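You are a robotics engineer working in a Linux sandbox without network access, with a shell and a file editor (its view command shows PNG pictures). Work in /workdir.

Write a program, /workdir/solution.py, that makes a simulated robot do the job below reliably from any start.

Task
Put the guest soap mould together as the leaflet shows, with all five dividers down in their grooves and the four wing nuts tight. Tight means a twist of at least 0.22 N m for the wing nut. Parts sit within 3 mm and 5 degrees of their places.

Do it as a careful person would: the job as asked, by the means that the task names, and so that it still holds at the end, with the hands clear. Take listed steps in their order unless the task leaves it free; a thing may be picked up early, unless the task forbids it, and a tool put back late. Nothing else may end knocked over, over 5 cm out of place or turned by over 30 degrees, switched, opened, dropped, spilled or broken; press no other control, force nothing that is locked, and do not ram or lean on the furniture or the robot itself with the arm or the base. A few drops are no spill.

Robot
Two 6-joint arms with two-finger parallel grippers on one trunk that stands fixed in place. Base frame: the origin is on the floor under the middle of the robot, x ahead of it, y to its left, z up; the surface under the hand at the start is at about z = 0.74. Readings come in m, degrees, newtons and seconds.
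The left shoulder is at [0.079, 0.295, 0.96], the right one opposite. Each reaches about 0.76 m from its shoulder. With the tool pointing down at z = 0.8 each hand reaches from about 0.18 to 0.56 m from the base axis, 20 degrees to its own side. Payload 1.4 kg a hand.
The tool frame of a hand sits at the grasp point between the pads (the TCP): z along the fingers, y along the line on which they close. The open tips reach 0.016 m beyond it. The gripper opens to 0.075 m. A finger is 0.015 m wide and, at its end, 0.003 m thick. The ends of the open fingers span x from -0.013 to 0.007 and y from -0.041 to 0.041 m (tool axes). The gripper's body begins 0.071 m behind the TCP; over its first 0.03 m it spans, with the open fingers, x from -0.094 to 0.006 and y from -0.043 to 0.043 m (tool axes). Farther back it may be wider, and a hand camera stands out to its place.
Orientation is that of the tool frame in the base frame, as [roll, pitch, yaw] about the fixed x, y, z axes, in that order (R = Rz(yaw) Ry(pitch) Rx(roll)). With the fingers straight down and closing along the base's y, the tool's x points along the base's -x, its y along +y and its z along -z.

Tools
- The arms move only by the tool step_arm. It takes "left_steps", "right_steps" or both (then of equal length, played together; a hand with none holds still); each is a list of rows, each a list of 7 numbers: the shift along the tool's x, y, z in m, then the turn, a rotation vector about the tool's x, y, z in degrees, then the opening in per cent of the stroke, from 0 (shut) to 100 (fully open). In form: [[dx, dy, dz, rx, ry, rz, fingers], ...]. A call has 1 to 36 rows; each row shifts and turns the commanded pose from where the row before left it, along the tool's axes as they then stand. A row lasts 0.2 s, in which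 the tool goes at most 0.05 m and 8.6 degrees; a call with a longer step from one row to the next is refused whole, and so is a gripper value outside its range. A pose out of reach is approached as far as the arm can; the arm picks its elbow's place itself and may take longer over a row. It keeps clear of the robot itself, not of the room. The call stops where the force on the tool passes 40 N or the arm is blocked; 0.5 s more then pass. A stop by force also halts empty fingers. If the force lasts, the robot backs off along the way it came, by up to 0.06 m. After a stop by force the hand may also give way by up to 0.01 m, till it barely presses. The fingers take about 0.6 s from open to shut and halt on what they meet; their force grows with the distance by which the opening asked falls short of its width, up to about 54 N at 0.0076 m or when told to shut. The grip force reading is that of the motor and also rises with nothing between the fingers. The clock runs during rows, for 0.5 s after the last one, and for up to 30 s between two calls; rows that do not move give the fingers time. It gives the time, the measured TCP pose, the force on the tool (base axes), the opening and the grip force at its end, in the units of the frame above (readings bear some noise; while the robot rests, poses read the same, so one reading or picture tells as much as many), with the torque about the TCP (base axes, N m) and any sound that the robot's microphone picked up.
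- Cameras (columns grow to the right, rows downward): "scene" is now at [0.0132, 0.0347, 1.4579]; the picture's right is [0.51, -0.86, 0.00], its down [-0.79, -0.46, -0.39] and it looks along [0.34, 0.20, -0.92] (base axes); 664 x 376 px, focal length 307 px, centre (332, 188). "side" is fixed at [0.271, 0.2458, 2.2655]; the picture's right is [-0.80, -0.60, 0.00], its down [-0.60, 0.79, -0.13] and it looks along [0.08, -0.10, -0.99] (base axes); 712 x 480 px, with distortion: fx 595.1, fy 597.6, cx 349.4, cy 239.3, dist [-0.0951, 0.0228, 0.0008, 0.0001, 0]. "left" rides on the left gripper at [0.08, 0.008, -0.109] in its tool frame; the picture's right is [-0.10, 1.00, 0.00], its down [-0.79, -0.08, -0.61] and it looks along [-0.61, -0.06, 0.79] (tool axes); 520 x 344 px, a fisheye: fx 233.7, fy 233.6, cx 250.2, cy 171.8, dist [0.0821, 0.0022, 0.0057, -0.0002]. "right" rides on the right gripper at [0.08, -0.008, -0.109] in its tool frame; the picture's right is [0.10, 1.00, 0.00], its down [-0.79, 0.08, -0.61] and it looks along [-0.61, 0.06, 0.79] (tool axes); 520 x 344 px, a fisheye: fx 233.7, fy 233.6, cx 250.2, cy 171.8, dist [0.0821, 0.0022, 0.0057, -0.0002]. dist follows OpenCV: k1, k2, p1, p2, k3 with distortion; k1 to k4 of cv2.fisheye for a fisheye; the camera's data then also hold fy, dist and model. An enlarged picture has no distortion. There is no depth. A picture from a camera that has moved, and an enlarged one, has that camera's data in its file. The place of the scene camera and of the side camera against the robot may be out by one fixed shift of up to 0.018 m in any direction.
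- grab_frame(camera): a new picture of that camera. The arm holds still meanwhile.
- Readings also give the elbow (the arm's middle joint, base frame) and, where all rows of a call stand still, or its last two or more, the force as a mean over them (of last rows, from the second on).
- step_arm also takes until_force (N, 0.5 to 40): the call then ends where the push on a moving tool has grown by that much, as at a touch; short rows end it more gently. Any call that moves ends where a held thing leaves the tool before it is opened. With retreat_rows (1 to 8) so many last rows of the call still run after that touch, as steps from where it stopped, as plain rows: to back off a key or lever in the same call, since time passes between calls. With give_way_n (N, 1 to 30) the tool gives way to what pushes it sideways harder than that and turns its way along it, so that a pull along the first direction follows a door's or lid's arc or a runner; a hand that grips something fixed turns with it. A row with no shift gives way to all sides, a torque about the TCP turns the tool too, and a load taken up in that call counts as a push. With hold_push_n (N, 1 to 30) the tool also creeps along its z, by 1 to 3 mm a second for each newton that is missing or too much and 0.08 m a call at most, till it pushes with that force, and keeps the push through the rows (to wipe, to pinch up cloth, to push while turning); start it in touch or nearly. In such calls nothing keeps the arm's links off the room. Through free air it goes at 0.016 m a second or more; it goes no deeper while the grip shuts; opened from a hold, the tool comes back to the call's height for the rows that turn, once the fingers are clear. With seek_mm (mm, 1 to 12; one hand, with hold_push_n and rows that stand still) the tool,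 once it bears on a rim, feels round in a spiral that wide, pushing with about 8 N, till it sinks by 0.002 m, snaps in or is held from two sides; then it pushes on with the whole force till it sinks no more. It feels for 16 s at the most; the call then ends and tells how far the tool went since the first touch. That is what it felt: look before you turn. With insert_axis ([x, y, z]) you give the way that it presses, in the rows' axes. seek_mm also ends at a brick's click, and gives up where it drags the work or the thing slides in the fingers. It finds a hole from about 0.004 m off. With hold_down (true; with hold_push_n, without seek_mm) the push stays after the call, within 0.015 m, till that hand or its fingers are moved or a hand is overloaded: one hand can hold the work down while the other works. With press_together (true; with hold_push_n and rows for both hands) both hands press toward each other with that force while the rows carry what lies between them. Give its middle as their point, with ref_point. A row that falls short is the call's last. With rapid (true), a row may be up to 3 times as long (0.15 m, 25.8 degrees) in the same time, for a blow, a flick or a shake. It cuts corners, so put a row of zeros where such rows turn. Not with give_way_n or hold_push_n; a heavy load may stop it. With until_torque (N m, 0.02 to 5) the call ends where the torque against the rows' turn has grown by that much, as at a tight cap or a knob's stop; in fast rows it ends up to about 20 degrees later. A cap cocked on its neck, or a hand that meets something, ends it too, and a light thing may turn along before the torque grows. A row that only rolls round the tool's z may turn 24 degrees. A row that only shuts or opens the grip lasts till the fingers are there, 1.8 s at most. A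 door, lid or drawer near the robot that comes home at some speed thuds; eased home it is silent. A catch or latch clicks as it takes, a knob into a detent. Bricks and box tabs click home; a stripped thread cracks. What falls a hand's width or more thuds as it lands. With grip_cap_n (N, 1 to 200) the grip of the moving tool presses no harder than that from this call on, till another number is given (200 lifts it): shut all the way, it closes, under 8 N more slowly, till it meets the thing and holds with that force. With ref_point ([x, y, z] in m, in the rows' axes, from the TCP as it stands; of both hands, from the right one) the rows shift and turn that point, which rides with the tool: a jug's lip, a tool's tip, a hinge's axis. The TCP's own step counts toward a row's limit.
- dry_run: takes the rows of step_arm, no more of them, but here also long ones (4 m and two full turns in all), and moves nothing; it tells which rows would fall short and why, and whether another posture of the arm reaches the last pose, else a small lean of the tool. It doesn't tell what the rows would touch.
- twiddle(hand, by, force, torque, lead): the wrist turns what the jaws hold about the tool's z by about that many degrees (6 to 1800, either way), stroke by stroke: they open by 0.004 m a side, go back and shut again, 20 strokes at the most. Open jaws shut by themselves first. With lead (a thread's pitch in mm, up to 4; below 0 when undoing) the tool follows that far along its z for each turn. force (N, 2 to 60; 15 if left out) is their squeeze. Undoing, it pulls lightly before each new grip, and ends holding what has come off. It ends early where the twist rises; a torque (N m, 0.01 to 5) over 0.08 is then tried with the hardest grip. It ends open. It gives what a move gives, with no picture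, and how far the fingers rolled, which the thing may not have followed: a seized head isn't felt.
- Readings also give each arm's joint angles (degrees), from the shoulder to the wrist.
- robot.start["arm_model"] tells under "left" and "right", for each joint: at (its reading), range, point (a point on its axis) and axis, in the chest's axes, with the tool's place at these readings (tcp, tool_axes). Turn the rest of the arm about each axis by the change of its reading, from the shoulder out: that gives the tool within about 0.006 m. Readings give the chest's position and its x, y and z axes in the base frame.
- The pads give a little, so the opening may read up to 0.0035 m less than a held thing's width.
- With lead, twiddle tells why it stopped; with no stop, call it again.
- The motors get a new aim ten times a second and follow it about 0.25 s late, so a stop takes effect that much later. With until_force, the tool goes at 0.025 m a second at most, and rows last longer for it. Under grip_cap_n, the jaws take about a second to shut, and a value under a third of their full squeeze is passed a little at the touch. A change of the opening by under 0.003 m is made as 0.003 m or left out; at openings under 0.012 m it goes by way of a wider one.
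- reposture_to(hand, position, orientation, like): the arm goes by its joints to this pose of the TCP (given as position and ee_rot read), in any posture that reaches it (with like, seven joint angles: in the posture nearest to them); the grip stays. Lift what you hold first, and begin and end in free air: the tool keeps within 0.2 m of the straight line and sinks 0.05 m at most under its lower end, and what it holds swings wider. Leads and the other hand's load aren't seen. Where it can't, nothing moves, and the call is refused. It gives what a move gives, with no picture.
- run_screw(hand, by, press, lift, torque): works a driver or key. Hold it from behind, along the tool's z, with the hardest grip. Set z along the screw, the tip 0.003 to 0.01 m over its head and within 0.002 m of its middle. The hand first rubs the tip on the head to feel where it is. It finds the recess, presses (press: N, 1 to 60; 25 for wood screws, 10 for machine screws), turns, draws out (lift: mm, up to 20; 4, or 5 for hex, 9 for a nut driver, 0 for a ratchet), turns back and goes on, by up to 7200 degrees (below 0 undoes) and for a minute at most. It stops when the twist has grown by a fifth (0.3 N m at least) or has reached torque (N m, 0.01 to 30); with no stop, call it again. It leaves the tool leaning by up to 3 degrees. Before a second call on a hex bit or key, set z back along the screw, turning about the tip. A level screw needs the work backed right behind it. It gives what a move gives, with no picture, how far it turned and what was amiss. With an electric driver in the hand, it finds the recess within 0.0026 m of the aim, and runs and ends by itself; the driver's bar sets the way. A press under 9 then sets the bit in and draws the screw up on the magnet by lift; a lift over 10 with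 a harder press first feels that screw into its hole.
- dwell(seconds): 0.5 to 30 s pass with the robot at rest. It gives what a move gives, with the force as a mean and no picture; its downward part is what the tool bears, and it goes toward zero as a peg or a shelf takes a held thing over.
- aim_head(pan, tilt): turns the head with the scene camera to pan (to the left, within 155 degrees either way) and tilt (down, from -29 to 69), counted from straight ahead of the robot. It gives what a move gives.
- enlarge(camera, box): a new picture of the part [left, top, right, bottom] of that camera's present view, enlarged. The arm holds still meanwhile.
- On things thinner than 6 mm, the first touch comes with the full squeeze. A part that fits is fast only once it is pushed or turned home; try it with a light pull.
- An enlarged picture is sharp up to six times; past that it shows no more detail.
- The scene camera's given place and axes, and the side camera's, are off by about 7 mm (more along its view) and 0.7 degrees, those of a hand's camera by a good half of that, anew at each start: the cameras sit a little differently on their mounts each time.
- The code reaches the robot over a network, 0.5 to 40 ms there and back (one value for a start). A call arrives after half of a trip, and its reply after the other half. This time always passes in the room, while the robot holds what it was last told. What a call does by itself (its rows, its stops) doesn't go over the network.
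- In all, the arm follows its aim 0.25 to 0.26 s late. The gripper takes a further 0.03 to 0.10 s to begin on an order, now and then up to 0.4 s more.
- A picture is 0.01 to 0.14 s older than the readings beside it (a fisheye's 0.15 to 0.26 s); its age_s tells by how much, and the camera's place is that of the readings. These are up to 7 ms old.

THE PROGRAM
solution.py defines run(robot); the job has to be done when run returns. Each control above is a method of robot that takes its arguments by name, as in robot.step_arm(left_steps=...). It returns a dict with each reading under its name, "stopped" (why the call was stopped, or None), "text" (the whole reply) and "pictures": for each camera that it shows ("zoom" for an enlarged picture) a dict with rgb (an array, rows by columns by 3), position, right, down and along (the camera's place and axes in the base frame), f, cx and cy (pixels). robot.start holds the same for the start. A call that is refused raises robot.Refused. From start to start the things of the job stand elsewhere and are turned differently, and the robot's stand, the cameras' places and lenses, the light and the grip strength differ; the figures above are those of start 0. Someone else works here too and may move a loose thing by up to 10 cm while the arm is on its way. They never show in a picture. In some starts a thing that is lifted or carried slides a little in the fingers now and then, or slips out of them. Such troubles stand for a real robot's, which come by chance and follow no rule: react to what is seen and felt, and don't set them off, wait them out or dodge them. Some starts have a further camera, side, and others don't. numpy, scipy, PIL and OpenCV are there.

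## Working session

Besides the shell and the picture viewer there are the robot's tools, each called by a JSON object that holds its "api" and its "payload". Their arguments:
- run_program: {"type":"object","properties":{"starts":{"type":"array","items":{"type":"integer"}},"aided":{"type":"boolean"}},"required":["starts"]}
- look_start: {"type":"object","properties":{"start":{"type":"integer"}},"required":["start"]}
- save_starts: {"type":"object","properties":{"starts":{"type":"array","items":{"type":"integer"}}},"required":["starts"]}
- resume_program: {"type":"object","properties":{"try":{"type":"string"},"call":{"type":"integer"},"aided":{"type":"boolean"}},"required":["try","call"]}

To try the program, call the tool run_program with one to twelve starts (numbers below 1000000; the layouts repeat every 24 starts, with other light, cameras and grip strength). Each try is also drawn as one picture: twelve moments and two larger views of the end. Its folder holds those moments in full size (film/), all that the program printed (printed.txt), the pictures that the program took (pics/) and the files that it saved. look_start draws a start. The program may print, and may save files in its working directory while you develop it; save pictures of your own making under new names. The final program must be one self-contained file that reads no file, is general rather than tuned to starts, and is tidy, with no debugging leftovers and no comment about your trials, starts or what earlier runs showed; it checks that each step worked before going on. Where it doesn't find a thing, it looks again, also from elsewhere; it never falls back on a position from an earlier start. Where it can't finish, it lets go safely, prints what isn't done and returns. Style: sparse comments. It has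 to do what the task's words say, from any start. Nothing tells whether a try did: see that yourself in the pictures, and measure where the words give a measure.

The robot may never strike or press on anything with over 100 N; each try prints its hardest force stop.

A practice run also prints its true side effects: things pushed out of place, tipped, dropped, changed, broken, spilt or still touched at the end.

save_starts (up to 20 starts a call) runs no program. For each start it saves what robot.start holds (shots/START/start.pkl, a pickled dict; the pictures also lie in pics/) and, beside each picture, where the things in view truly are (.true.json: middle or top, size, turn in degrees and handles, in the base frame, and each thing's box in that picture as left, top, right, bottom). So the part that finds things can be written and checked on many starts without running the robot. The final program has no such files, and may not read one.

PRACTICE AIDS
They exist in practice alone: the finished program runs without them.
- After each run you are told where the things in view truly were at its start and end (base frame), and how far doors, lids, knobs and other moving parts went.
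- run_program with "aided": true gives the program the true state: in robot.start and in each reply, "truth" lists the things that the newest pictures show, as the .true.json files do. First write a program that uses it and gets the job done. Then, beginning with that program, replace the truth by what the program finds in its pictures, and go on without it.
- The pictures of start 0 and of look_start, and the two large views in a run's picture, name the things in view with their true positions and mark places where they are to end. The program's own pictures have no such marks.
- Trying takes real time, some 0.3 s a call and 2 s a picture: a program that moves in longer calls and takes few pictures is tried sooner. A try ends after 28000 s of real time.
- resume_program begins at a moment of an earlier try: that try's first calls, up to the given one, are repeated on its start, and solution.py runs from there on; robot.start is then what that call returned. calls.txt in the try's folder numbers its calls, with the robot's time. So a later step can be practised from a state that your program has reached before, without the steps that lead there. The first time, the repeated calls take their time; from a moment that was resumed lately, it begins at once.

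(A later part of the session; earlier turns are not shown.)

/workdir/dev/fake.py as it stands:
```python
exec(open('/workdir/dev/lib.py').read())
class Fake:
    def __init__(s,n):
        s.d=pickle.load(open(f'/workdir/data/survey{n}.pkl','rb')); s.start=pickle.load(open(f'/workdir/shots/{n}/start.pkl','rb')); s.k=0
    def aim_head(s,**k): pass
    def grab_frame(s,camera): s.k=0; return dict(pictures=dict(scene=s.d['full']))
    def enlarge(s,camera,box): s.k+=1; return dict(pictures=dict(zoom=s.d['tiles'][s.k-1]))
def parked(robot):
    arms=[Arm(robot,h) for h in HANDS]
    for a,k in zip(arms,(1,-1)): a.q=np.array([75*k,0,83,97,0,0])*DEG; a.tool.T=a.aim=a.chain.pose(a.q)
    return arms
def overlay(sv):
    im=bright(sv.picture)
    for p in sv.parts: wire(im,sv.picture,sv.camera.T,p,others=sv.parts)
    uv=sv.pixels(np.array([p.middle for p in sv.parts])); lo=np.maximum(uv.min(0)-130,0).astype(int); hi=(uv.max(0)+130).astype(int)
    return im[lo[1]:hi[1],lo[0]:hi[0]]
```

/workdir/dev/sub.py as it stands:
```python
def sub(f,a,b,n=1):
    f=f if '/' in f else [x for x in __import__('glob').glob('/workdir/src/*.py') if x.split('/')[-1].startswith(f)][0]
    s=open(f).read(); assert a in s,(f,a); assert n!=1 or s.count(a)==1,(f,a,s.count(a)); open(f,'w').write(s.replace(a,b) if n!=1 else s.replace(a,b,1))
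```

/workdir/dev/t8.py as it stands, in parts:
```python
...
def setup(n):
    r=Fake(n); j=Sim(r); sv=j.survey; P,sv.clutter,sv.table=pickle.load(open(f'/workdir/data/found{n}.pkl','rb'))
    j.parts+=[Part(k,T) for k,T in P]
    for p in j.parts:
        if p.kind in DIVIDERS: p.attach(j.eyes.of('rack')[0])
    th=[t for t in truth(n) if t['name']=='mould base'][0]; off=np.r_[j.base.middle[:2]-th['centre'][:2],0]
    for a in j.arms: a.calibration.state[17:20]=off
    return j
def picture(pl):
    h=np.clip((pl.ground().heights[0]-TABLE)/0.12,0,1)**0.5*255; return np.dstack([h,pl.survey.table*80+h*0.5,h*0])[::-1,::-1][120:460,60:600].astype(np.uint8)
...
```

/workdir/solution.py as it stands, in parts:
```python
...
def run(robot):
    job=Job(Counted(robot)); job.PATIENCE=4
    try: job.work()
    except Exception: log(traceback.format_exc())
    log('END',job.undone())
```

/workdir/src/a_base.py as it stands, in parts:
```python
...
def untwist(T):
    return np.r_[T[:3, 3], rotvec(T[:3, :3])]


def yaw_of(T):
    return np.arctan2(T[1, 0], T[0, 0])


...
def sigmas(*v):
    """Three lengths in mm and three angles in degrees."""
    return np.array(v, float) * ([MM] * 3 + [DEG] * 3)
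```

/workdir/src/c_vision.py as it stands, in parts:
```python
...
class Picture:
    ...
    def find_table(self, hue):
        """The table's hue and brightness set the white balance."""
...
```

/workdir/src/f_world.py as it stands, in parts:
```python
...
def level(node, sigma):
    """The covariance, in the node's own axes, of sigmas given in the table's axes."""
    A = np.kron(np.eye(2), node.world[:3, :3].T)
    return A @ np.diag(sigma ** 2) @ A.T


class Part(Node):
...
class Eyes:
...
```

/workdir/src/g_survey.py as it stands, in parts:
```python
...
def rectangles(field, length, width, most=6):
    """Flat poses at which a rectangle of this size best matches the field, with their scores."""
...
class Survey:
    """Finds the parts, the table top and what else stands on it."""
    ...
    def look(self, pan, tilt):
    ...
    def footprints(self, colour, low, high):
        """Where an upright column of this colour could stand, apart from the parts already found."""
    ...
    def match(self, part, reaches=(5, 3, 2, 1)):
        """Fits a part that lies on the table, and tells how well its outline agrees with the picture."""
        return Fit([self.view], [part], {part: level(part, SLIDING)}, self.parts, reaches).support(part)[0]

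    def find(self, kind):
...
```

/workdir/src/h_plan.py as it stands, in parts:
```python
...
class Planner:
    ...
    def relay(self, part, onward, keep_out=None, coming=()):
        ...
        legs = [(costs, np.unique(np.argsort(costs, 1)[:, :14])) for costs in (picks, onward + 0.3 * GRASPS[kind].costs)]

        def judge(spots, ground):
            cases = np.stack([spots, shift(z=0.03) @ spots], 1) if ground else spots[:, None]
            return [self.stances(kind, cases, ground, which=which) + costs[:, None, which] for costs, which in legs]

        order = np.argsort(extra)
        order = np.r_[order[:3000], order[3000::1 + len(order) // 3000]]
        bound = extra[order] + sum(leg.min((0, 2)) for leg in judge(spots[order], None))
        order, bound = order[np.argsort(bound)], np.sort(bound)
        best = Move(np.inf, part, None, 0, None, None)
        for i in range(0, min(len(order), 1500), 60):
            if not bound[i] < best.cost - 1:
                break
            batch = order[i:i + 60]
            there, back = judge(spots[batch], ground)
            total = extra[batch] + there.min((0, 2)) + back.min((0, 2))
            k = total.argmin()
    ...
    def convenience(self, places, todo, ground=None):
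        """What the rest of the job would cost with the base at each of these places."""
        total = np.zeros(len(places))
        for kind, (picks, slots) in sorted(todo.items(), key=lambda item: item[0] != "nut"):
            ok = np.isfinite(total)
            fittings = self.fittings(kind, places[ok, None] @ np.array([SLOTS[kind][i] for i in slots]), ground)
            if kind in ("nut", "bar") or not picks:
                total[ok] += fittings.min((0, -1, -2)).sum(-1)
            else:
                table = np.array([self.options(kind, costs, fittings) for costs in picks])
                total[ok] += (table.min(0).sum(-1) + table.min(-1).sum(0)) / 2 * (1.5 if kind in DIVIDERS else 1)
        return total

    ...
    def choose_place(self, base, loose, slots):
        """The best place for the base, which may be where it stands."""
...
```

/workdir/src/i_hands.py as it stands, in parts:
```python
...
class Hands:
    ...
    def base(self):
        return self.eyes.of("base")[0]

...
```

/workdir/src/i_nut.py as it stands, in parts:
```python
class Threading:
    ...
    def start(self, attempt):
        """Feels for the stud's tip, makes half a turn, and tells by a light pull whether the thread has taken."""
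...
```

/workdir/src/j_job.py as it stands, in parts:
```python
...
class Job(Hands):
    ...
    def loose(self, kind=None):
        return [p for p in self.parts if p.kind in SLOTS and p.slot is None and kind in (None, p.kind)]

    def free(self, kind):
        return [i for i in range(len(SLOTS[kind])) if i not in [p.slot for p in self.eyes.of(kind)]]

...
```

{"api": "run_program", "payload": {"starts": [1,5,10,19]}}

```text
start 1: the program did not end by itself; ended at 32 s after 21 calls; force stops 0; side effects: none; picture: runs/028_start1/film.png
truly, at the start (base frame, m): mould base middle [0.564, 0.087, 0.783], turned 92.0 degrees; long mould wall middle [0.42, 0.265, 0.761], turned -178.0 degrees; short mould wall middle [0.335, 0.435, 0.761], turned -73.0 degrees; clamp bar middle [0.33, 0.109, 0.747], turned 99.0 degrees; long mould wall middle [0.535, 0.307, 0.761], turned 180.0 degrees; short mould wall middle [0.672, 0.401, 0.761], turned -88.0 degrees; clamp bar middle [0.407, 0.132, 0.747], turned -77.0 degrees; long divider middle [0.539, -0.121, 0.771], turned 2.0 degrees; long divider middle [0.54, -0.156, 0.771], turned 2.0 degrees; short divider middle [0.541, -0.191, 0.771], turned 2.0 degrees; short divider middle [0.542, -0.226, 0.771], turned 2.0 degrees; short divider middle [0.543, -0.261, 0.771], turned 2.0 degrees; wing nut middle [0.431, -0.076, 0.749], turned -50.0 degrees; wing nut middle [0.357, -0.051, 0.749], turned 69.0 degrees; wing nut middle [0.71, -0.075, 0.749], turned -23.0 degrees; wing nut middle [0.386, -0.199, 0.749], turned -77.0 degrees
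truly, at the end (base frame, m): mould base middle [0.564, 0.087, 0.783], turned 92.0 degrees; long mould wall middle [0.42, 0.265, 0.761], turned -178.0 degrees; short mould wall middle [0.335, 0.435, 0.761], turned -73.0 degrees; clamp bar middle [0.33, 0.109, 0.747], turned 99.0 degrees; long mould wall middle [0.535, 0.307, 0.761], turned 180.0 degrees; short mould wall middle [0.672, 0.401, 0.761], turned -88.0 degrees; clamp bar middle [0.407, 0.132, 0.747], turned -77.0 degrees; long divider middle [0.539, -0.121, 0.771], turned 2.0 degrees; long divider middle [0.54, -0.156, 0.771], turned 2.0 degrees; short divider middle [0.541, -0.191, 0.771], turned 2.0 degrees; short divider middle [0.542, -0.226, 0.771], turned 2.0 degrees; short divider middle [0.543, -0.261, 0.771], turned 2.0 degrees; wing nut middle [0.431, -0.076, 0.749], turned -50.0 degrees; wing nut middle [0.357, -0.051, 0.749], turned 69.0 degrees; wing nut middle [0.71, -0.075, 0.749], turned -23.0 degrees; wing nut middle [0.386, -0.199, 0.749], turned -77.0 degrees

start 5: the program ran to its end; ended at 170 s after 74 calls; force stops 0; side effects: none; picture: runs/028_start5/film.png
truly, at the start (base frame, m): mould base middle [0.524, 0.009, 0.783], turned -3.0 degrees; long mould wall middle [0.478, 0.196, 0.761], turned 173.0 degrees; short mould wall middle [0.3, 0.37, 0.761], turned 49.0 degrees; clamp bar middle [0.294, 0.058, 0.747], turned -99.0 degrees; long mould wall middle [0.497, 0.262, 0.761], turned 180.0 degrees; short mould wall middle [0.644, 0.305, 0.761], turned 173.0 degrees; clamp bar middle [0.357, 0.03, 0.747], turned -89.0 degrees; long divider middle [0.456, -0.127, 0.771], turned -16.0 degrees; long divider middle [0.447, -0.161, 0.771], turned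 -16.0 degrees; short divider middle [0.437, -0.194, 0.771], turned -16.0 degrees; short divider middle [0.427, -0.228, 0.771], turned -16.0 degrees; short divider middle [0.417, -0.261, 0.771], turned -16.0 degrees; wing nut middle [0.316, -0.172, 0.749], turned -27.0 degrees; wing nut middle [0.33, -0.1, 0.749], turned 37.0 degrees; wing nut middle [0.29, 0.259, 0.749], turned 0.0 degrees; wing nut middle [0.271, -0.24, 0.749], turned -2.0 degrees
truly, at the end (base frame, m): mould base middle [0.524, 0.009, 0.783], turned -3.0 degrees; long mould wall middle [0.478, 0.196, 0.761], turned 173.0 degrees; short mould wall middle [0.3, 0.37, 0.761], turned 49.0 degrees; clamp bar middle [0.294, 0.058, 0.747], turned -99.0 degrees; long mould wall middle [0.497, 0.262, 0.761], turned 180.0 degrees; short mould wall middle [0.644, 0.305, 0.761], turned 173.0 degrees; clamp bar middle [0.357, 0.03, 0.747], turned -89.0 degrees; long divider middle [0.456, -0.127, 0.771], turned -16.0 degrees; long divider middle [0.447, -0.161, 0.771], turned -16.0 degrees; short divider middle [0.437, -0.194, 0.771], turned -16.0 degrees; short divider middle [0.427, -0.228, 0.771], turned -16.0 degrees; short divider middle [0.417, -0.261, 0.771], turned -16.0 degrees; wing nut middle [0.316, -0.172, 0.749], turned -27.0 degrees; wing nut middle [0.33, -0.1, 0.749], turned 37.0 degrees; wing nut middle [0.29, 0.259, 0.749], turned 0.0 degrees; wing nut middle [0.271, -0.24, 0.749], turned -2.0 degrees

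start 10: the program ran to its end; ended at 1249 s after 643 calls; force stops 0; side effects: none; picture: runs/028_start10/film.png
truly, at the start (base frame, m): mould base middle [0.499, 0.115, 0.783], turned -88.0 degrees; long mould wall middle [0.479, 0.307, 0.761], turned 177.0 degrees; short mould wall middle [0.339, 0.491, 0.761], turned -152.0 degrees; clamp bar middle [0.302, 0.162, 0.747], turned -93.0 degrees; long mould wall middle [0.499, 0.355, 0.761], turned 178.0 degrees; short mould wall middle [0.499, 0.444, 0.761], turned -172.0 degrees; clamp bar middle [0.361, 0.103, 0.747], turned -93.0 degrees; long divider middle [0.54, -0.066, 0.771], turned 3.0 degrees; long divider middle [0.542, -0.101, 0.771], turned 3.0 degrees; short divider middle [0.543, -0.136, 0.771], turned 3.0 degrees; short divider middle [0.545, -0.171, 0.771], turned 3.0 degrees; short divider middle [0.547, -0.206, 0.771], turned 3.0 degrees; wing nut middle [0.249, 0.142, 0.749], turned 110.0 degrees; wing nut middle [0.377, -0.107, 0.749], turned -135.0 degrees; wing nut middle [0.636, 0.063, 0.749], turned -97.0 degrees; wing nut middle [0.379, -0.044, 0.749], turned 168.0 degrees
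truly, at the end (base frame, m): mould base middle [0.354, 0.083, 0.783], turned -91.0 degrees; long mould wall middle [0.281, 0.084, 0.781], turned -91.0 degrees; short mould wall middle [0.353, -0.009, 0.781], turned -1.0 degrees; clamp bar middle [0.352, -0.025, 0.809], turned -1.0 degrees; long mould wall middle [0.427, 0.081, 0.781], turned 89.0 degrees; short mould wall middle [0.357, 0.173, 0.781], turned 179.0 degrees; clamp bar middle [0.357, 0.19, 0.809], turned -1.0 degrees; long divider middle [0.376, 0.082, 0.785], turned 89.0 degrees; long divider middle [0.333, 0.082, 0.785], turned 89.0 degrees; short divider middle [0.355, 0.082, 0.785], turned -1.0 degrees; short divider middle [0.355, 0.126, 0.785], turned -1.0 degrees; short divider middle [0.354, 0.039, 0.785], turned -1.0 degrees; wing nut middle [0.429, 0.189, 0.831], turned -102.0 degrees; wing nut middle [0.279, -0.024, 0.831], turned -44.0 degrees; wing nut middle [0.285, 0.192, 0.831], turned 66.0 degrees; wing nut middle [0.423, -0.027, 0.831], turned 114.0 degrees

start 19: the program ran to its end; ended at 1083 s after 559 calls; force stops 0; side effects: none; picture: runs/028_start19/film.png
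truly, at the start (base frame, m): mould base middle [0.447, 0.178, 0.783], turned -88.0 degrees; long mould wall middle [0.443, 0.347, 0.761], turned -177.0 degrees; short mould wall middle [0.244, 0.525, 0.761], turned -78.0 degrees; clamp bar middle [0.235, 0.324, 0.747], turned -105.0 degrees; long mould wall middle [0.478, 0.402, 0.761], turned -178.0 degrees; short mould wall middle [0.352, 0.528, 0.761], turned 9.0 degrees; clamp bar middle [0.294, 0.128, 0.747], turned -104.0 degrees; long divider middle [0.492, -0.017, 0.771], turned 3.0 degrees; long divider middle [0.494, -0.052, 0.771], turned 3.0 degrees; short divider middle [0.496, -0.087, 0.771], turned 3.0 degrees; short divider middle [0.498, -0.122, 0.771], turned 3.0 degrees; short divider middle [0.5, -0.157, 0.771], turned 3.0 degrees; wing nut middle [0.247, -0.049, 0.749], turned 111.0 degrees; wing nut middle [0.295, -0.09, 0.749], turned -66.0 degrees; wing nut middle [0.226, 0.163, 0.749], turned -93.0 degrees; wing nut middle [0.631, 0.048, 0.749], turned 102.0 degrees
truly, at the end (base frame, m): mould base middle [0.356, 0.139, 0.783], turned -95.0 degrees; long mould wall middle [0.284, 0.146, 0.781], turned -95.0 degrees; short mould wall middle [0.365, 0.23, 0.781], turned 175.0 degrees; clamp bar middle [0.365, 0.247, 0.809], turned 175.0 degrees; long mould wall middle [0.429, 0.133, 0.781], turned 85.0 degrees; short mould wall middle [0.349, 0.049, 0.781], turned -5.0 degrees; clamp bar middle [0.347, 0.032, 0.809], turned -5.0 degrees; long divider middle [0.378, 0.138, 0.785], turned -95.0 degrees; long divider middle [0.335, 0.141, 0.785], turned 85.0 degrees; short divider middle [0.357, 0.14, 0.785], turned -5.0 degrees; short divider middle [0.361, 0.182, 0.785], turned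 -5.0 degrees; short divider middle [0.353, 0.096, 0.785], turned -5.0 degrees; wing nut middle [0.275, 0.038, 0.831], turned 163.0 degrees; wing nut middle [0.294, 0.253, 0.831], turned 73.0 degrees; wing nut middle [0.418, 0.025, 0.831], turned 50.0 degrees; wing nut middle [0.438, 0.24, 0.831], turned -106.0 degrees
```

```bash
cd /workdir; for d in runs/028*; do echo == $d; grep -E "MOVE|TROUBLE|END|Error|  !|SLID|placed" $d/log.txt | cut -c1-150; done
```

```text
== runs/028_start1
== runs/028_start10
 114   21 MOVE bar RELAY l c3.6 dx10 l-10
 155   36 MOVE bar RELAY l c3.7 dx10 l-10
 186   52 MOVE nut RELAY r c3.3 dx12 l-12
 237   76   SLID [ -0.4   0.   -2.3   0.  -13.5  -0. ]
 250   81 MOVE nut RELAY l c3.8 dx0 l-12
 405  149 MOVE long>0 l c0.0 dx0 l-10
 466  175   placed long [-0.17  0.59 -0.04  0.72  0.19  0.12] [ 0.37 -0.45] 0.80/144 across 0.78/61
 468  175 MOVE long RELAY l c3.1 dx0 l-10
 503  190 MOVE long>1 l c0.0 dx0 l-10
 561  215   placed long [ 0.3  -1.17  0.26 -1.51 -0.34  0.34] [-0.45  0.97] 0.79/170 across 0.75/92
 562  215 MOVE short>1 l c0.0 dx12 l-10
 622  238   placed short [-0.45  0.83 -0.25  0.18 -0.17 -0.13] [-0.44 -0.05] 0.72/33 across 0.66/31
 624  238 MOVE short RELAY l c3.1 dx12 l-10
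 652  253 MOVE short>0 l c0.0 dx12 l-10
 717  276   placed short [-0.01 -0.17 -1.3  -0.38 -0.05  0.05] [-1.36 -1.24] 0.78/51 across 0.73/40
 717  276 MOVE yellow>1 r c0.2 dx14 l-18
 753  289   SLID [ 2.  0. -4.  0.  0.  0.]
 940  342   placed yellow [-0.53  0.98 -1.3   0.52 -0.22 -0.21] [-1.63 -0.96] 0.93/112 across 0.74/62
 940  342 MOVE yellow>0 r c0.2 dx14 l-18
1007  365   placed yellow [-0.28  0.16 -1.01  0.2   0.3  -0.08] [-0.55 -1.48] 0.92/106 across 0.78/62
1007  365 MOVE blue>1 r c0.8 dx0 l-10
1127  397   placed blue [-0.93  0.71 -0.28  0.76  0.08 -0.45] [-0.18 -0.38] 0.90/76 across 0.76/35
1128  397 MOVE blue>0 r c0.9 dx0 l-18
1159  409   SLID [ 2.  0. -4.  0.  0.  0.]
1200  420   placed blue [-0.49  0.62  0.1   0.42 -0.09 -0.35] [-0.   0.2] 0.90/86 across 0.84/41
1200  420 MOVE blue>2 r c1.9 dx44 l-18
1318  451   placed blue [-0.2   0.97 -0.83  0.39 -0.14  0.24] [-1.   -0.66] 0.96/66 across 0.94/30
1318  451 MOVE bar>1 l c0.0 dx0 l-10
1369  474   placed bar [-0.46  0.86 -1.35 -0.39  1.14  0.17] [ 0.36 -3.06] 0.98/115 across 0.67/16
1369  474 MOVE bar>0 r c0.0 dx0 l-10
1430  499   placed bar [ 0.4  -0.67 -1.02  0.31  1.23 -0.24] [ 0.83 -2.88] 0.99/118 across 0.59/17
1431  499 MOVE nut>2 l c0.7 dx0 l-12
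1522  528   placed nut [-0.05  0.07 -5.26] [-0.06 -0.07  0.24  0.11  0.13  1.52] 0.55 0.80/177
1523  528 MOVE nut>0 r c0.7 dx0 l-12
1628  560   placed nut [-1.1   1.08 -4.1 ] [ 1.44  0.58  1.4  -0.15 -0.06  0.59] 0.49 0.86/177
1629  560 MOVE nut>1 r c0.9 dx0 l-20
1728  588   placed nut [-0.43  0.72 -5.65] [ 0.81 -0.24 -0.15  0.2  -0.06 -0.56] 0.54 0.92/206
1731  588 MOVE nut RELAY l c4.5 dx-5 l-38
1779  609 MOVE nut>3 l c0.7 dx0 l-12
1898  642   placed nut [ 0.39  0.37 -5.51] [-0.51  0.19 -0.01  0.06  0.1   1.49] 0.49 0.80/168
1907  643 END {}
== runs/028_start19
 115   21 MOVE bar RELAY l c3.7 dx10 l-10
 162   37 MOVE nut RELAY l c4.2 dx12 l0
 297  104 MOVE long>0 l c0.0 dx0 l-10
 370  134   placed long [-0.42  0.32 -0.77 -0.39  0.54  0.21] [ 0.37 -1.92] 0.74/131 across 0.77/47
 370  134 MOVE long>1 l c0.5 dx0 l0
 427  158   placed long [ 0.23  0.13 -0.83 -0.2   0.51  0.22] [ 0.26 -1.91] 0.69/124 across 0.69/41
 428  158 MOVE short>0 l c0.0 dx12 l-10
 495  181   placed short [ 0.58 -0.18 -0.55 -0.42  0.18  0.25] [-0.33 -0.77] 0.91/87 across 0.82/42
 495  181 MOVE short>1 l c0.0 dx12 l-10
 558  204   placed short [-0.11  0.43  0.46 -0.19 -0.6   0.18] [-0.25  1.17] 0.78/63 across 0.68/21
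 558  204 MOVE yellow>0 l c0.3 dx14 l-18
 631  228   placed yellow [ 0.36  0.94 -0.56 -0.13  0.6  -0.12] [ 0.36 -1.48] 0.84/94 across 0.71/50
 631  228 MOVE yellow>1 r c0.3 dx14 l-18
 688  250   SLID [-0.03  0.    4.9   0.   -3.    0.  ]
 759  266   placed yellow [-0.95 -1.31  0.6   0.38  0.5   0.2 ] [ 1.37 -0.17] 0.83/125 across 0.56/39
 759  266 MOVE blue>1 r c1.5 dx44 l-10
 872  297   placed blue [-0.49  0.65 -0.3   0.14  0.5   0.19] [ 0.28 -0.88] 0.90/72 across 0.80/32
 872  297 MOVE blue>0 r c2.5 dx-7 l-34
 960  322   placed blue [-0.29  0.35  2.42  0.1  -4.69 -0.32] [-3.01  7.86] 0.58/45 across 0.18/5
 960  322 MOVE blue>2 l c1.2 dx0 l-10
 999  335   SLID [5.89 0.   1.97 0.   3.   0.  ]
1057  350   placed blue [ 0.25  0.06  0.12 -0.15  0.19 -0.14] [ 0.34 -0.09] 0.79/74 across 0.75/36
1057  350 MOVE blue>0 r c2.5 dx-7 l-34
1138  374   placed blue [-0.43  0.41 -0.18 -0.11  0.01  0.14] [-0.16 -0.19] 0.80/56 across 0.58/19
1138  374 MOVE bar>0 l c0.0 dx0 l-10
1197  397   placed bar [-0.07 -0.08 -0.26  0.17  0.07 -0.44] [-0.15 -0.37] 1.00/96 across 0.52/12
1197  397 MOVE bar>1 l c1.1 dx0 l0
1248  419   placed bar [-0.91 -0.69 -1.06  0.22 -0.83  0.57] [-2.31  0.19] 0.96/113 across 0.68/21
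1250  419 MOVE nut>0 l c0.7 dx0 l-12
1347  448   placed nut [-0.24  0.26 -4.33] [-0.05 -0.36  1.17  0.23  0.17  0.49] 0.46 0.77/161
1348  448 MOVE nut>3 l c0.7 dx0 l-12
1435  476   placed nut [ 0.06  0.05 -5.54] [-0.07  0.04 -0.04 -0.14  0.16 -0.46] 0.51 0.80/169
1436  476 MOVE nut>1 r c1.5 dx0 l-28
1533  506   placed nut [-0.54  0.02 -5.81] [ 0.46  0.28 -0.31  0.22 -0.03 18.04] 0.36 0.83/182
1535  506 MOVE nut RELAY l c7.1 dx12 l-36 tip0/34
1579  524   SLID [  4.6    0.    -2.61   0.   -15.    -0.  ]
1589  529 MOVE nut>2 l c0.7 dx0 l-12
1684  558   placed nut [-0.08 -0.31 -5.4 ] [0.31 0.01 0.09 0.26 0.17 0.82] 0.55 0.85/176
1692  559 END {}
== runs/028_start5
  69   21 TROUBLE no way to bring a long wall to its place
 122   34 TROUBLE no way to bring a long wall to its place
 171   47 TROUBLE no way to bring a long wall to its place
 222   60 TROUBLE no way to bring a long wall to its place
 277   73 TROUBLE no way to bring a long wall to its place
 293   74 END {'long': 2, 'short': 2, 'yellow': 2, 'blue': 3, 'bar': 2, 'nut': 4}
```

```bash
cd /workdir; cat runs/028_start1/log.txt | cut -c1-250; cat runs/028_start1/printed.txt | tail -5; tail -3 runs/028_start1/calls.txt; head -20 runs/028_start5/log.txt | cut -c1-330; ls runs/028_start1 runs/028_start5 | head -40; free -m; dmesg 2>/dev/null | tail -3
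```

```text
  35   12 STOCK [] [('long', [0.546, 0.315]), ('long', [0.431, 0.272]), ('short', [0.682, 0.41]), ('short', [0.344, 0.441]), ('bar', [0.342, 0.115]), ('bar', [0.419, 0.139]), ('nut', [0.37, -0.045]), ('nut', [0.445, -0.069]), ('nut', [0.401, -0.193])
  35   12 checkpoint
  55   17   . fit1 l [-14.2  12.1  -1.6  -1.3   1.2   1.8] ba:0.98/205 lo:0.71/194 lo:0.64/107 ba:0.81/55 ba:0.99/118
  59   19   . fit2 l [-0.3  1.8  1.6 -0.1 -0.3 -0.1] ba:1.00/127 lo:0.62/43 lo:0.66/142 ba:0.96/136 ba:1.00/148 ye:0.82/66 ye:0.66/95
  64   21   . fit3 l [ 0.1 -0.8  0.6  0.  -0.1  0.1] ba:0.76/105 lo:0.86/199 lo:0.89/234 sh:1.00/118 ba:0.96/142 ba:0.86/80
19 28.0 s grab_frame
20 31.6 s step_arm
21 31.6 s grab_frame
  33   12 STOCK [] [('long', [0.478, 0.268]), ('long', [0.459, 0.202]), ('short', [0.624, 0.312]), ('short', [0.28, 0.375]), ('bar', [0.338, 0.035]), ('bar', [0.275, 0.062]), ('nut', [0.312, -0.095]), ('nut', [0.254, -0.236]), ('nut', [0.271, 0.264]), ('nut', [0.297, -0.167])]
  33   12 checkpoint
  52   17   . fit1 l [14.8 10.  -8.6  0.6 -1.1  0.2] lo:0.94/200 lo:0.91/135 sh:0.88/131
  57   19   . fit2 l [-3.   1.2 -1.1 -0.   0.2  0.4] lo:0.65/120 lo:0.94/103 sh:0.55/93 sh:0.97/72
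  62   21   . fit3 l [ 1.1  0.4 -0.   0.2  0.3  0.1] sh:0.78/138
  64   21 PLACE [0. 0. 0. 0. 0. 0.]
  68   21 checkpoint
  69   21 TROUBLE no way to bring a long wall to its place
 114   34   review base 0.43661971830985913
 114   34   review rack 0.8719441210710128
 119   34 STOCK [] [('long', [0.478, 0.268]), ('long', [0.459, 0.202]), ('short', [0.625, 0.312]), ('short', [0.28, 0.375]), ('bar', [0.338, 0.035]), ('bar', [0.275, 0.062]), ('nut', [0.27, 0.264]), ('nut', [0.311, -0.095]), ('nut', [0.253, -0.235]), ('nut', [0.298, -0.168])]
 119   34 checkpoint
 120   34 PLACE [0. 0. 0. 0. 0. 0.]
 122   34 checkpoint
 122   34 TROUBLE no way to bring a long wall to its place
 162   47   review base 0.4225352112676056
 162   47   review rack 0.8684516880093132
 168   47 STOCK [] [('long', [0.478, 0.268]), ('long', [0.459, 0.202]), ('short', [0.625, 0.312]), ('short', [0.28, 0.375]), ('bar', [0.338, 0.035]), ('bar', [0.275, 0.062]), ('nut', [0.253, -0.236]), ('nut', [0.312, -0.095]), ('nut', [0.27, 0.263]), ('nut', [0.298, -0.167])]
 168   47 checkpoint
 169   47 PLACE [0. 0. 0. 0. 0. 0.]
runs/028_start1:
calls.txt
cp12.pkl
film
film.png
fit001.jpg
fit002.jpg
fit003.jpg
log.txt
pics
printed.txt
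solution.py

runs/028_start5:
calls.txt
cp12.pkl
cp21.pkl
cp34.pkl
cp47.pkl
cp60.pkl
cp73.pkl
film
film.png
fit001.jpg
fit002.jpg
fit003.jpg
log.txt
pics
printed.txt
solution.py
               total        used        free      shared  buff/cache   available
Mem:            3984         293        3651          13         260        3691
Swap:              0           0           0
```

```bash
cd /workdir; cat > dev/t11.py <<'EOF'
import sys; A=sys.argv[1:]; sys.argv=sys.argv[:1]
exec(open('/workdir/dev/t8.py').read())
import resource,gzip
for n in map(int,A):
    j=setup(n); t0=time.process_time()
    P=j.planner.choose_place(j.base,j.loose(),{k:j.free(k) for k in SLOTS})
    print(n,untwist(inv(j.base.T)@P)/U,time.process_time()-t0,resource.getrusage(0).ru_maxrss/1e3)
st=pickle.load(gzip.open('/workdir/runs/028_start5/cp21.pkl'))
for k,T,*_ in st['parts']: print(k,T[:3,3],yaw_of(T)/DEG)
EOF
python3 dev/t11.py 5 1; ls runs/028_start5/pics | head -30
```

```text
5 [150.75 -13.19  -0.     0.     0.     0.  ] 27.387091214 1092.856
1 [-52.4  182.36   0.    -0.     0.    -0.  ] 49.981116691 1679.232
base [0.8  0.57 0.74] -179.7533292229661
long [0.48 0.27 0.74] 179.96227449699504
long [0.46 0.2  0.74] 173.4907549083322
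short [0.62 0.31 0.74] 173.7782728571277
short [0.28 0.37 0.74] 48.59479509983814
bar [0.34 0.03 0.74] 91.29388200853505
bar [0.27 0.06 0.74] 81.5060716262089
rack [ 0.42 -0.19  0.74] -15.93611463380504
yellow [0.   0.07 0.01] 0.08386964049274195
yellow [0.   0.04 0.01] 0.074001738998421
blue [-0.   -0.    0.01] 0.09746673419425057
blue [-0.   -0.04  0.01] 0.06751138280697473
blue [-0.   -0.07  0.01] -0.007070748360187672
nut [ 0.31 -0.1   0.74] 40.0
nut [ 0.25 -0.24  0.74] 0.0
nut [0.27 0.26 0.74] 0.0
nut [ 0.3  -0.17  0.74] 150.0
000_left.json
000_left.png
000_right.json
000_right.png
000_scene.json
000_scene.png
000_side.json
000_side.png
003_scene.json
003_scene.png
004_zoom.json
004_zoom.png
005_zoom.json
005_zoom.png
006_zoom.json
006_zoom.png
007_zoom.json
007_zoom.png
008_zoom.json
008_zoom.png
009_zoom.json
009_zoom.png
010_zoom.json
010_zoom.png
011_zoom.json
011_zoom.png
012_zoom.json
012_zoom.png
015_left.json
015_left.png
```

```bash
cd /workdir; cat dev/t7.py; python3 - <<'EOF'
import cv2
im=cv2.imread('/workdir/runs/028_start5/pics/003_scene.png'); cv2.imwrite('/workdir/pics/a.png',cv2.resize(im,None,fx=1.6,fy=1.6,interpolation=cv2.INTER_CUBIC))
EOF
cat runs/028_start5/pics/003_scene.json
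```

```text
exec(open('/workdir/dev/fake.py').read())
def log(*a): pass
ims=[];hs=[];N=list(map(int,sys.argv[1:])) or range(24)
for n in N:
    r=Fake(n); eyes=Eyes(r,parked(r)); sv=Survey(eyes); t=time.time(); sv.run(); t=time.time()-t
    E=[];miss=[]
    for th in truth(n):
        k=KEY[th['name']]; c=[p for p in eyes.of(k) if np.linalg.norm(p.middle[:2]-th['centre'][:2])<0.03]
        if not c: miss.append(k); continue
        p=min(c,key=lambda p:np.linalg.norm(p.middle[:2]-th['centre'][:2])); E.append((k,*((p.middle[:2]-th['centre'][:2])/MM),wrap(yaw_of(p.world)-th['yaw']*DEG,2*np.pi if k in WALLS else np.pi)/DEG))
    e=np.array([x[1:] for x in E]); m=np.median(e,0); d=e-m
    print(n,'%.1fs'%t,'n',len(eyes.parts),'miss',miss,'off',m,'bad',[(x[0],*np.round(v).astype(int).tolist()) for x,v in zip(E,d) if max(abs(v[:2]))>5 or abs(v[2])>(12 if x[0]=='nut' else 2.5)],'cam',(untwist(sv.camera.T@inv(sv.picture.given))/U)[3:5],'%.0f'%((sv.camera.T-sv.picture.given)[2,3]/MM),flush=True)
    ims.append(overlay(sv)); h=np.clip((sv.clutter-TABLE)/0.2,0,1)**0.5*255; hs.append(np.dstack([h,sv.table*80+h*0.5,h*0])[::-1,::-1].astype(np.uint8))
    pickle.dump(([(p.kind,p.world) for p in eyes.parts],sv.clutter,sv.table),open(f'/workdir/data/found{n}.pkl','wb'))
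mosaic(ims[:6],'/workdir/pics/a.png',cols=2,size=(900,560),tags=list(N)); mosaic(hs,'/workdir/pics/b.png',cols=4,size=(375,280),tags=list(N))
{"position": [0.0339, 0.0215, 1.4698], "right": [0.2595, -0.9657, 0.0], "down": [-0.8188, -0.2201, -0.5303], "along": [0.5121, 0.1376, -0.8478], "f": 240.2, "cx": 332.0, "cy": 188.0, "age_s": 0.039}
```

View /workdir/pics/a.png

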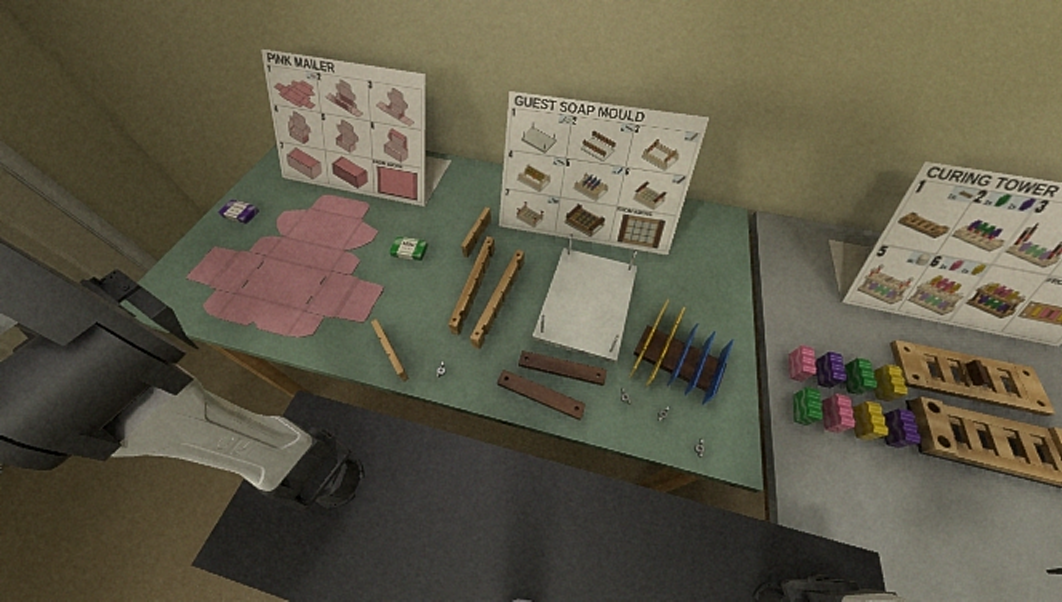

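```bash
cd /workdir; cat >> dev/fake.py <<'EOF'
def load_shot(f):
    d=json.load(open(f[:-4]+'.json')); d['rgb']=cv2.imread(f)[...,::-1].copy(); return d
class Replay(Fake):
    def __init__(s,run,k=0):
        n=int(run.split('start')[1].split('_')[0]); s.start=pickle.load(open(f'/workdir/shots/{n%24}/start.pkl','rb')); s.k=0
        F=sorted(glob.glob(f'/workdir/runs/{run}/pics/*_scene.png'))[1:]; i=int(os.path.basename(F[k]).split('_')[0])
        s.d=dict(full=load_shot(F[k]),tiles=[load_shot(f'/workdir/runs/{run}/pics/{i+1+t:03d}_zoom.png') for t in range(9)])
EOF
cat > dev/t12.py <<'EOF'
exec(open('/workdir/dev/fake.py').read())
def log(*a): print(*a)
for r in (Replay('028_start5'),Fake(5)):
    eyes=Eyes(r,parked(r)); sv=Survey(eyes); sv.look(15,58); sv.find_table()
    field=sv.footprints(GREY,0.016,0.016)
    for T,score in rectangles(field,0.248,0.176):
        p=Part('base',T); s=sv.match(p); print(T[:2,3],p.T[:2,3],yaw_of(p.T)/DEG,score,s)
    print(sv.picture.hue)
    cv2.imwrite('/workdir/pics/a.png',np.dstack([field*255,sv.table*60+field*190,field*255])[::-1,::-1]); break
EOF
python3 dev/t12.py
```

```text
[0.5  0.01] [0.5  0.01] 177.7139354422495 0.9806903248652816 0.2863247863247863
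[ 0.78 -0.07] [ 0.78 -0.07] 171.9697188146361 0.6985648433574474 0.3217391304347826
[0.79 0.21] [0.79 0.21] 12.078313667436174 0.6790411543019266 0.08695652173913043
[0.78 0.07] [0.78 0.07] 3.0807175339344224 0.5503348578594948 0.04782608695652174
[0.79 0.57] [0.79 0.57] 179.29903739648114 0.5325081077648065 0.6931818181818182
[0.75 0.68] [0.75 0.68] 88.63630995581508 0.4823068234933695 0.013888888888888888
[-0.12 -0.2 ][ WARN:0@3.866] global loadsave.cpp:1063 imwrite_ Unsupported depth image for selected encoder is fallbacked to CV_8U.
```

View /workdir/pics/a.png

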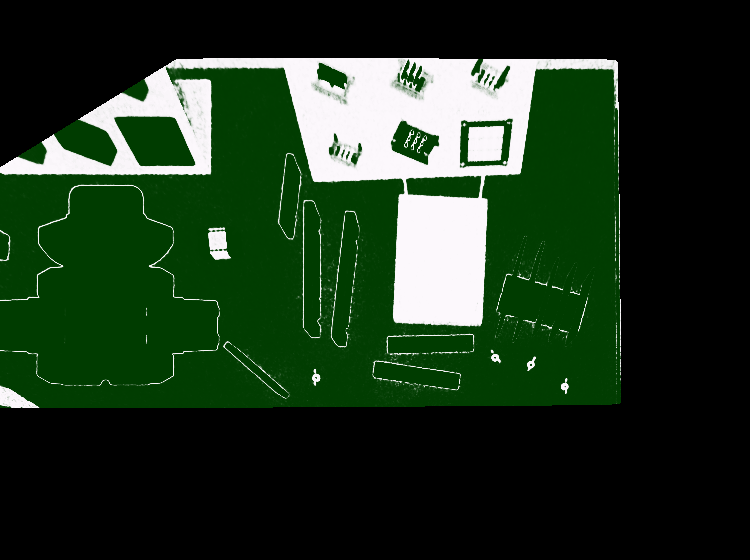

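```bash
cd /workdir; python3 - <<'EOF'
exec(open('/workdir/dev/sub.py').read())
sub('g_','''        return Fit([self.view], [part], {part: level(part, SLIDING)}, self.parts, reaches).support(part)[0]
''','''        start = part.T
        Fit([self.view], [part], {part: level(part, SLIDING)}, self.parts, reaches)
        found = part.T
        support = Fit([self.view], [part], {part: (level(part, SLIDING + sigmas(0, 0, 12, 0.5, 0.5, 0)), start)}, self.parts, (4, 2, 1)).support(part)[0]
        part.T = found
        return support
''')
sub('h_','''        total = np.zeros(len(places))
        for kind''','''        if len(places) > 60:
            return np.concatenate([self.convenience(places[i:i + 60], todo, ground) for i in range(0, len(places), 60)])
        total = np.zeros(len(places))
        for kind''')
sub('h_','''        bound = extra[order] + sum(leg.min((0, 2)) for leg in judge(spots[order], None))
''','''        batches = np.array_split(order, 1 + len(order) // 1000)
        bound = extra[order] + np.concatenate([sum(leg.min((0, 2)) for leg in judge(spots[batch], None)) for batch in batches])
''')
EOF
python3 dev/t12.py; python3 dev/t11.py 5 1; python3 dev/t7.py 2>&1 | cut -c1-170
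```

```text
[0.5  0.01] [0.5  0.01] 177.7139354422495 0.9806903248652816 0.49145299145299143
[ 0.78 -0.07] [ 0.78 -0.07] 171.9697188146361 0.6985648433574474 0.4147727272727273
[0.79 0.21] [0.79 0.21] 12.078313667436174 0.6790411543019266 0.10869565217391304
[0.78 0.07] [0.78 0.07] 3.0807175339344224 0.5503348578594948 0.07386363636363637
[0.79 0.57] [0.79 0.57] 179.29903739648114 0.5325081077648065 0.4295774647887324
[0.75 0.68] [0.75 0.68] 88.63630995581508 0.4823068234933695 0.0
[-0.12 -0.2 ]
5 [150.75 -13.19  -0.     0.     0.     0.  ] 13.182720312 219.632
1 [-52.4  182.36   0.    -0.     0.    -0.  ] 20.809980662 220.528
base [0.8  0.57 0.74] -179.7533292229661
long [0.48 0.27 0.74] 179.96227449699504
long [0.46 0.2  0.74] 173.4907549083322
short [0.62 0.31 0.74] 173.7782728571277
short [0.28 0.37 0.74] 48.59479509983814
bar [0.34 0.03 0.74] 91.29388200853505
bar [0.27 0.06 0.74] 81.5060716262089
rack [ 0.42 -0.19  0.74] -15.93611463380504
yellow [0.   0.07 0.01] 0.08386964049274195
yellow [0.   0.04 0.01] 0.074001738998421
blue [-0.   -0.    0.01] 0.09746673419425057
blue [-0.   -0.04  0.01] 0.06751138280697473
blue [-0.   -0.07  0.01] -0.007070748360187672
nut [ 0.31 -0.1   0.74] 40.0
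nut [ 0.25 -0.24  0.74] 0.0
nut [0.27 0.26 0.74] 0.0
nut [ 0.3  -0.17  0.74] 150.0
0 17.6s n 17 miss [] off [ 9.06 -8.85  0.31] bad [] cam [0.29 0.49] 5
1 21.7s n 17 miss [] off [13.98  7.35  0.33] bad [('short', -5, -1, 0)] cam [0.24 0.35] 9
2 14.3s n 17 miss [] off [-16.58   0.01  -0.06] bad [] cam [ 0.59 -0.35] 18
3 13.4s n 17 miss [] off [-12.8   -2.27  -0.3 ] bad [] cam [-0.18 -0.24] 2
4 17.5s n 17 miss [] off [  5.8  -11.25  -0.43] bad [('nut', 0, -2, -29)] cam [-0.51  0.09] 22
5 18.1s n 17 miss [] off [-18.14   4.83   0.15] bad [] cam [-0.27 -0.55] -6
6 19.1s n 17 miss [] off [ -8.78 -10.79   0.39] bad [] cam [ 0.25 -0.18] 10
7 22.0s n 17 miss [] off [ 3.61 -2.73 -0.6 ] bad [('nut', -1, -1, 15)] cam [-0.68  0.3 ] 5
8 19.0s n 17 miss [] off [-6.08 -6.03 -0.22] bad [('short', 5, 2, -1)] cam [ 0.66 -0.38] 19
9 16.3s n 17 miss [] off [10.28  3.65 -0.01] bad [] cam [-0.35  0.27] 13
10 17.1s n 17 miss [] off [11.63  6.28  0.18] bad [] cam [0.12 0.12] -4
11 18.8s n 17 miss [] off [-16.32   2.51   0.5 ] bad [] cam [0.35 0.13] -8
12 13.9s n 17 miss [] off [ 10.72 -13.54   0.12] bad [] cam [-0.09  0.07] 16
13 13.9s n 17 miss [] off [15.85  4.62  0.39] bad [] cam [-0.25 -0.65] 22
14 18.0s n 17 miss [] off [-5.89 -3.9  -0.3 ] bad [('short', 5, 0, 0)] cam [-0.23 -0.07] 8
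15 17.7s n 17 miss [] off [-11.25  -6.41   0.02] bad [] cam [0.06 0.26] 12
16 15.4s n 17 miss [] off [13.47  2.95  0.44] bad [] cam [-0.29  0.47] 7
17 18.4s n 17 miss [] off [ 1.2  -7.82 -0.27] bad [] cam [ 0.18 -0.37] 6
18 15.9s n 17 miss [] off [ 0.98 -1.47 -0.34] bad [] cam [ 0.58 -0.39] 6
19 17.3s n 17 miss [] off [-6.31 -3.59  0.49] bad [('nut', 0, -1, 29)] cam [-0.54  0.42] 21
20 15.0s n 17 miss [] off [ 4.3  -0.32  0.  ] bad [('nut', 0, -2, 17)] cam [-0.16 -0.04] 15
21 13.2s n 17 miss [] off [-15.94   2.78  -0.54] bad [] cam [-0.26 -0.03] 2
22 18.0s n 17 miss [] off [-10.84 -11.76  -0.03] bad [] cam [-0.04 -0.33] -2
23 18.7s n 17 miss [] off [-9.21  1.84 -0.02] bad [] cam [-0.15  0.  ] -11[ WARN:0@3.200] global loadsave.cpp:1063 imwrite_ Unsupported depth image for selected encoder is fallbacked to CV_8U.
```

```bash
cd /workdir; sed -n '/MOVE yellow>1/,/placed yellow/p' runs/028_start10/log.txt | grep -v '  \. ' | cut -c1-130; sed -n '/ 297 MOVE blue>0/,/placed blue/p' runs/028_start19/log.txt | grep -v '  \. ' | cut -c1-130
```

```text
 717  276 MOVE yellow>1 r c0.2 dx14 l-18
 732  279   spot 0.92/155 across 0.92/96 False
 734  280    reach [ 0.33  0.6   0.49 -0.06 -0.13 -0.16] [ 0.33  0.6   0.49 -0.06 -0.13 -0.16] [-3.  -1.  -0.2]
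 736  282   spot 0.80/136 across 0.70/70 False
 737  283    reach [-1.34 -0.47 -0.85 -0.17 -0.14  0.25] [-1.34 -0.47 -0.85 -0.17 -0.14  0.25] [ 0.4 -0.2  1.6]
 739  284 took yellow [-1.34 -0.   -0.85 -0.   -0.14  0.  ] width 0.0021 60.2
 753  289   SLID [ 2.  0. -4.  0.  0.  0.]
 754  289   study [ 2. -4.  0.] across 0.86/64
 754  289   mould 0.65/348
 758  290   dipped [-10.15   0.1   -0.13  35.23  48.04] [-0.6 -1.1  0. ]
 768  291   lowered [ 5.75 -1.1  -1.55 36.96 36.11] [1.3 2.  0.6]
 777  293   down [ 7.04 -2.4  -2.96 35.56 30.73] [-1.5 -0.7  0.4]
 785  295   down [10.73 -4.44 -5.18 35.68 29.19] [1.  0.3 1.7]
 793  297   down [11.4  -3.23 -4.58 35.87 28.51] [0.4 0.1 2. ]
 805  303   study [ 1.15  1.46 -1.5 ] across 0.87/66
 805  303   mould 0.68/367
 809  304   dipped [-11.45  -1.19  -0.52  35.41  49.34] [-0.1 -0.5 -0.2]
 819  305   lowered [ 5.53 -0.48 -0.6  36.28 36.61] [ 0.9  2.4 -1.2]
 827  307   down [ 7.62 -2.67 -3.5  35.13 30.3 ] [0.1 0.2 1.7]
 835  309   down [ 8.97 -2.26 -3.05 35.23 28.87] [ 0.1 -0.2  1.2]
 843  311   down [10.71 -3.36 -4.21 35.7  28.3 ] [-1.6 -1.3  0.7]
 855  317   study [0. 0. 0.] across 0.86/64
 855  317   mould 0.66/359
 859  318   dipped [-12.76   0.01   0.55  32.62  47.54] [-1.3 -1.6  0.5]
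 868  319   lowered [ 5.84 -0.91 -1.36 36.15 37.1 ] [2.1 1.5 0.4]
 876  321   down [ 7.77 -2.34 -2.66 35.31 30.39] [1.2 1.4 1. ]
 884  323   down [ 9.72 -2.89 -4.05 35.1  28.91] [ 0.1 -0.4  0.3]
 892  325   down [10.83 -3.67 -4.18 35.37 27.84] [0.6 0.2 2.3]
 904  331   study [ 1.16  1.46 -1.5 ] across 0.86/64
 904  331   mould 0.68/369
 908  332   dipped [-12.8   -0.66  -0.33  35.84  48.43] [ 0.1 -0.3  0. ]
 918  333   lowered [ 4.02 -0.02 -0.8  35.32 35.56] [ 1.5  1.7 -0.3]
 921  334   down [ 1.22 -0.5  -0.53 28.61 28.63] [ 0.9  1.8 -0.2]
 924  335   down [ 1.18 -0.12 -0.25 14.82 14.97] [ 1.3  1.4 -0.6]
 933  337   down [ 0.75  0.18  0.28 -0.02 -0.32] [-0.9  0.4 -0.5]
 940  342   placed yellow [-0.53  0.98 -1.3   0.52 -0.22 -0.21] [-1.63 -0.96] 0.93/112 across 0.74/62
 872  297 MOVE blue>0 r c2.5 dx-7 l-34
 879  299   spot 0.86/79 across 0.82/31 False
 880  300    reach [ 0.19  0.72 -0.13 -0.1  -0.17  0.11] [ 0.19  0.72 -0.13 -0.1  -0.17  0.11] [-1.1  0.4  0.8]
 882  302   spot 0.84/91 across 0.82/40 False
 885  304    reach [ 2.18 -0.33  0.22 -0.01  0.22 -0.17] [ 0.71 -0.39  1.67  0.    0.14 -0.24] [-0.4 -0.2 -0.4]
 887  305 took blue [ 0.71 -0.    1.67  0.    0.14 -0.  ] width 0.0019 52.1
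 904  310   study [-2.  2.  0.] across 0.44/51
 904  310   mould 0.81/479
 908  311   dipped [-8.34  3.1   3.05 44.84 56.13] [-0.6  1.5  3.9]
 924  312   lowered [ 5.02  0.2   0.52 39.71 39.23] [0.6 4.2 0.5]
 935  313   swept [ 2.6  -0.14  0.01 36.14 35.47] [0.8 2.3 0.1]
 938  314   down [ 1.77 -0.45 -0.1  27.19 26.52] [ 0.3 -0.7  0.8]
 941  315   down [ 1.54 -1.09 -0.7  13.99 13.78] [-0.7 -1.9  0.8]
 951  317   down [ 0.64  1.08  1.08  0.15 -0.13] [ 0.6 -0.9 -1. ]
 960  322   placed blue [-0.29  0.35  2.42  0.1  -4.69 -0.32] [-3.01  7.86] 0.58/45 across 0.18/5
```

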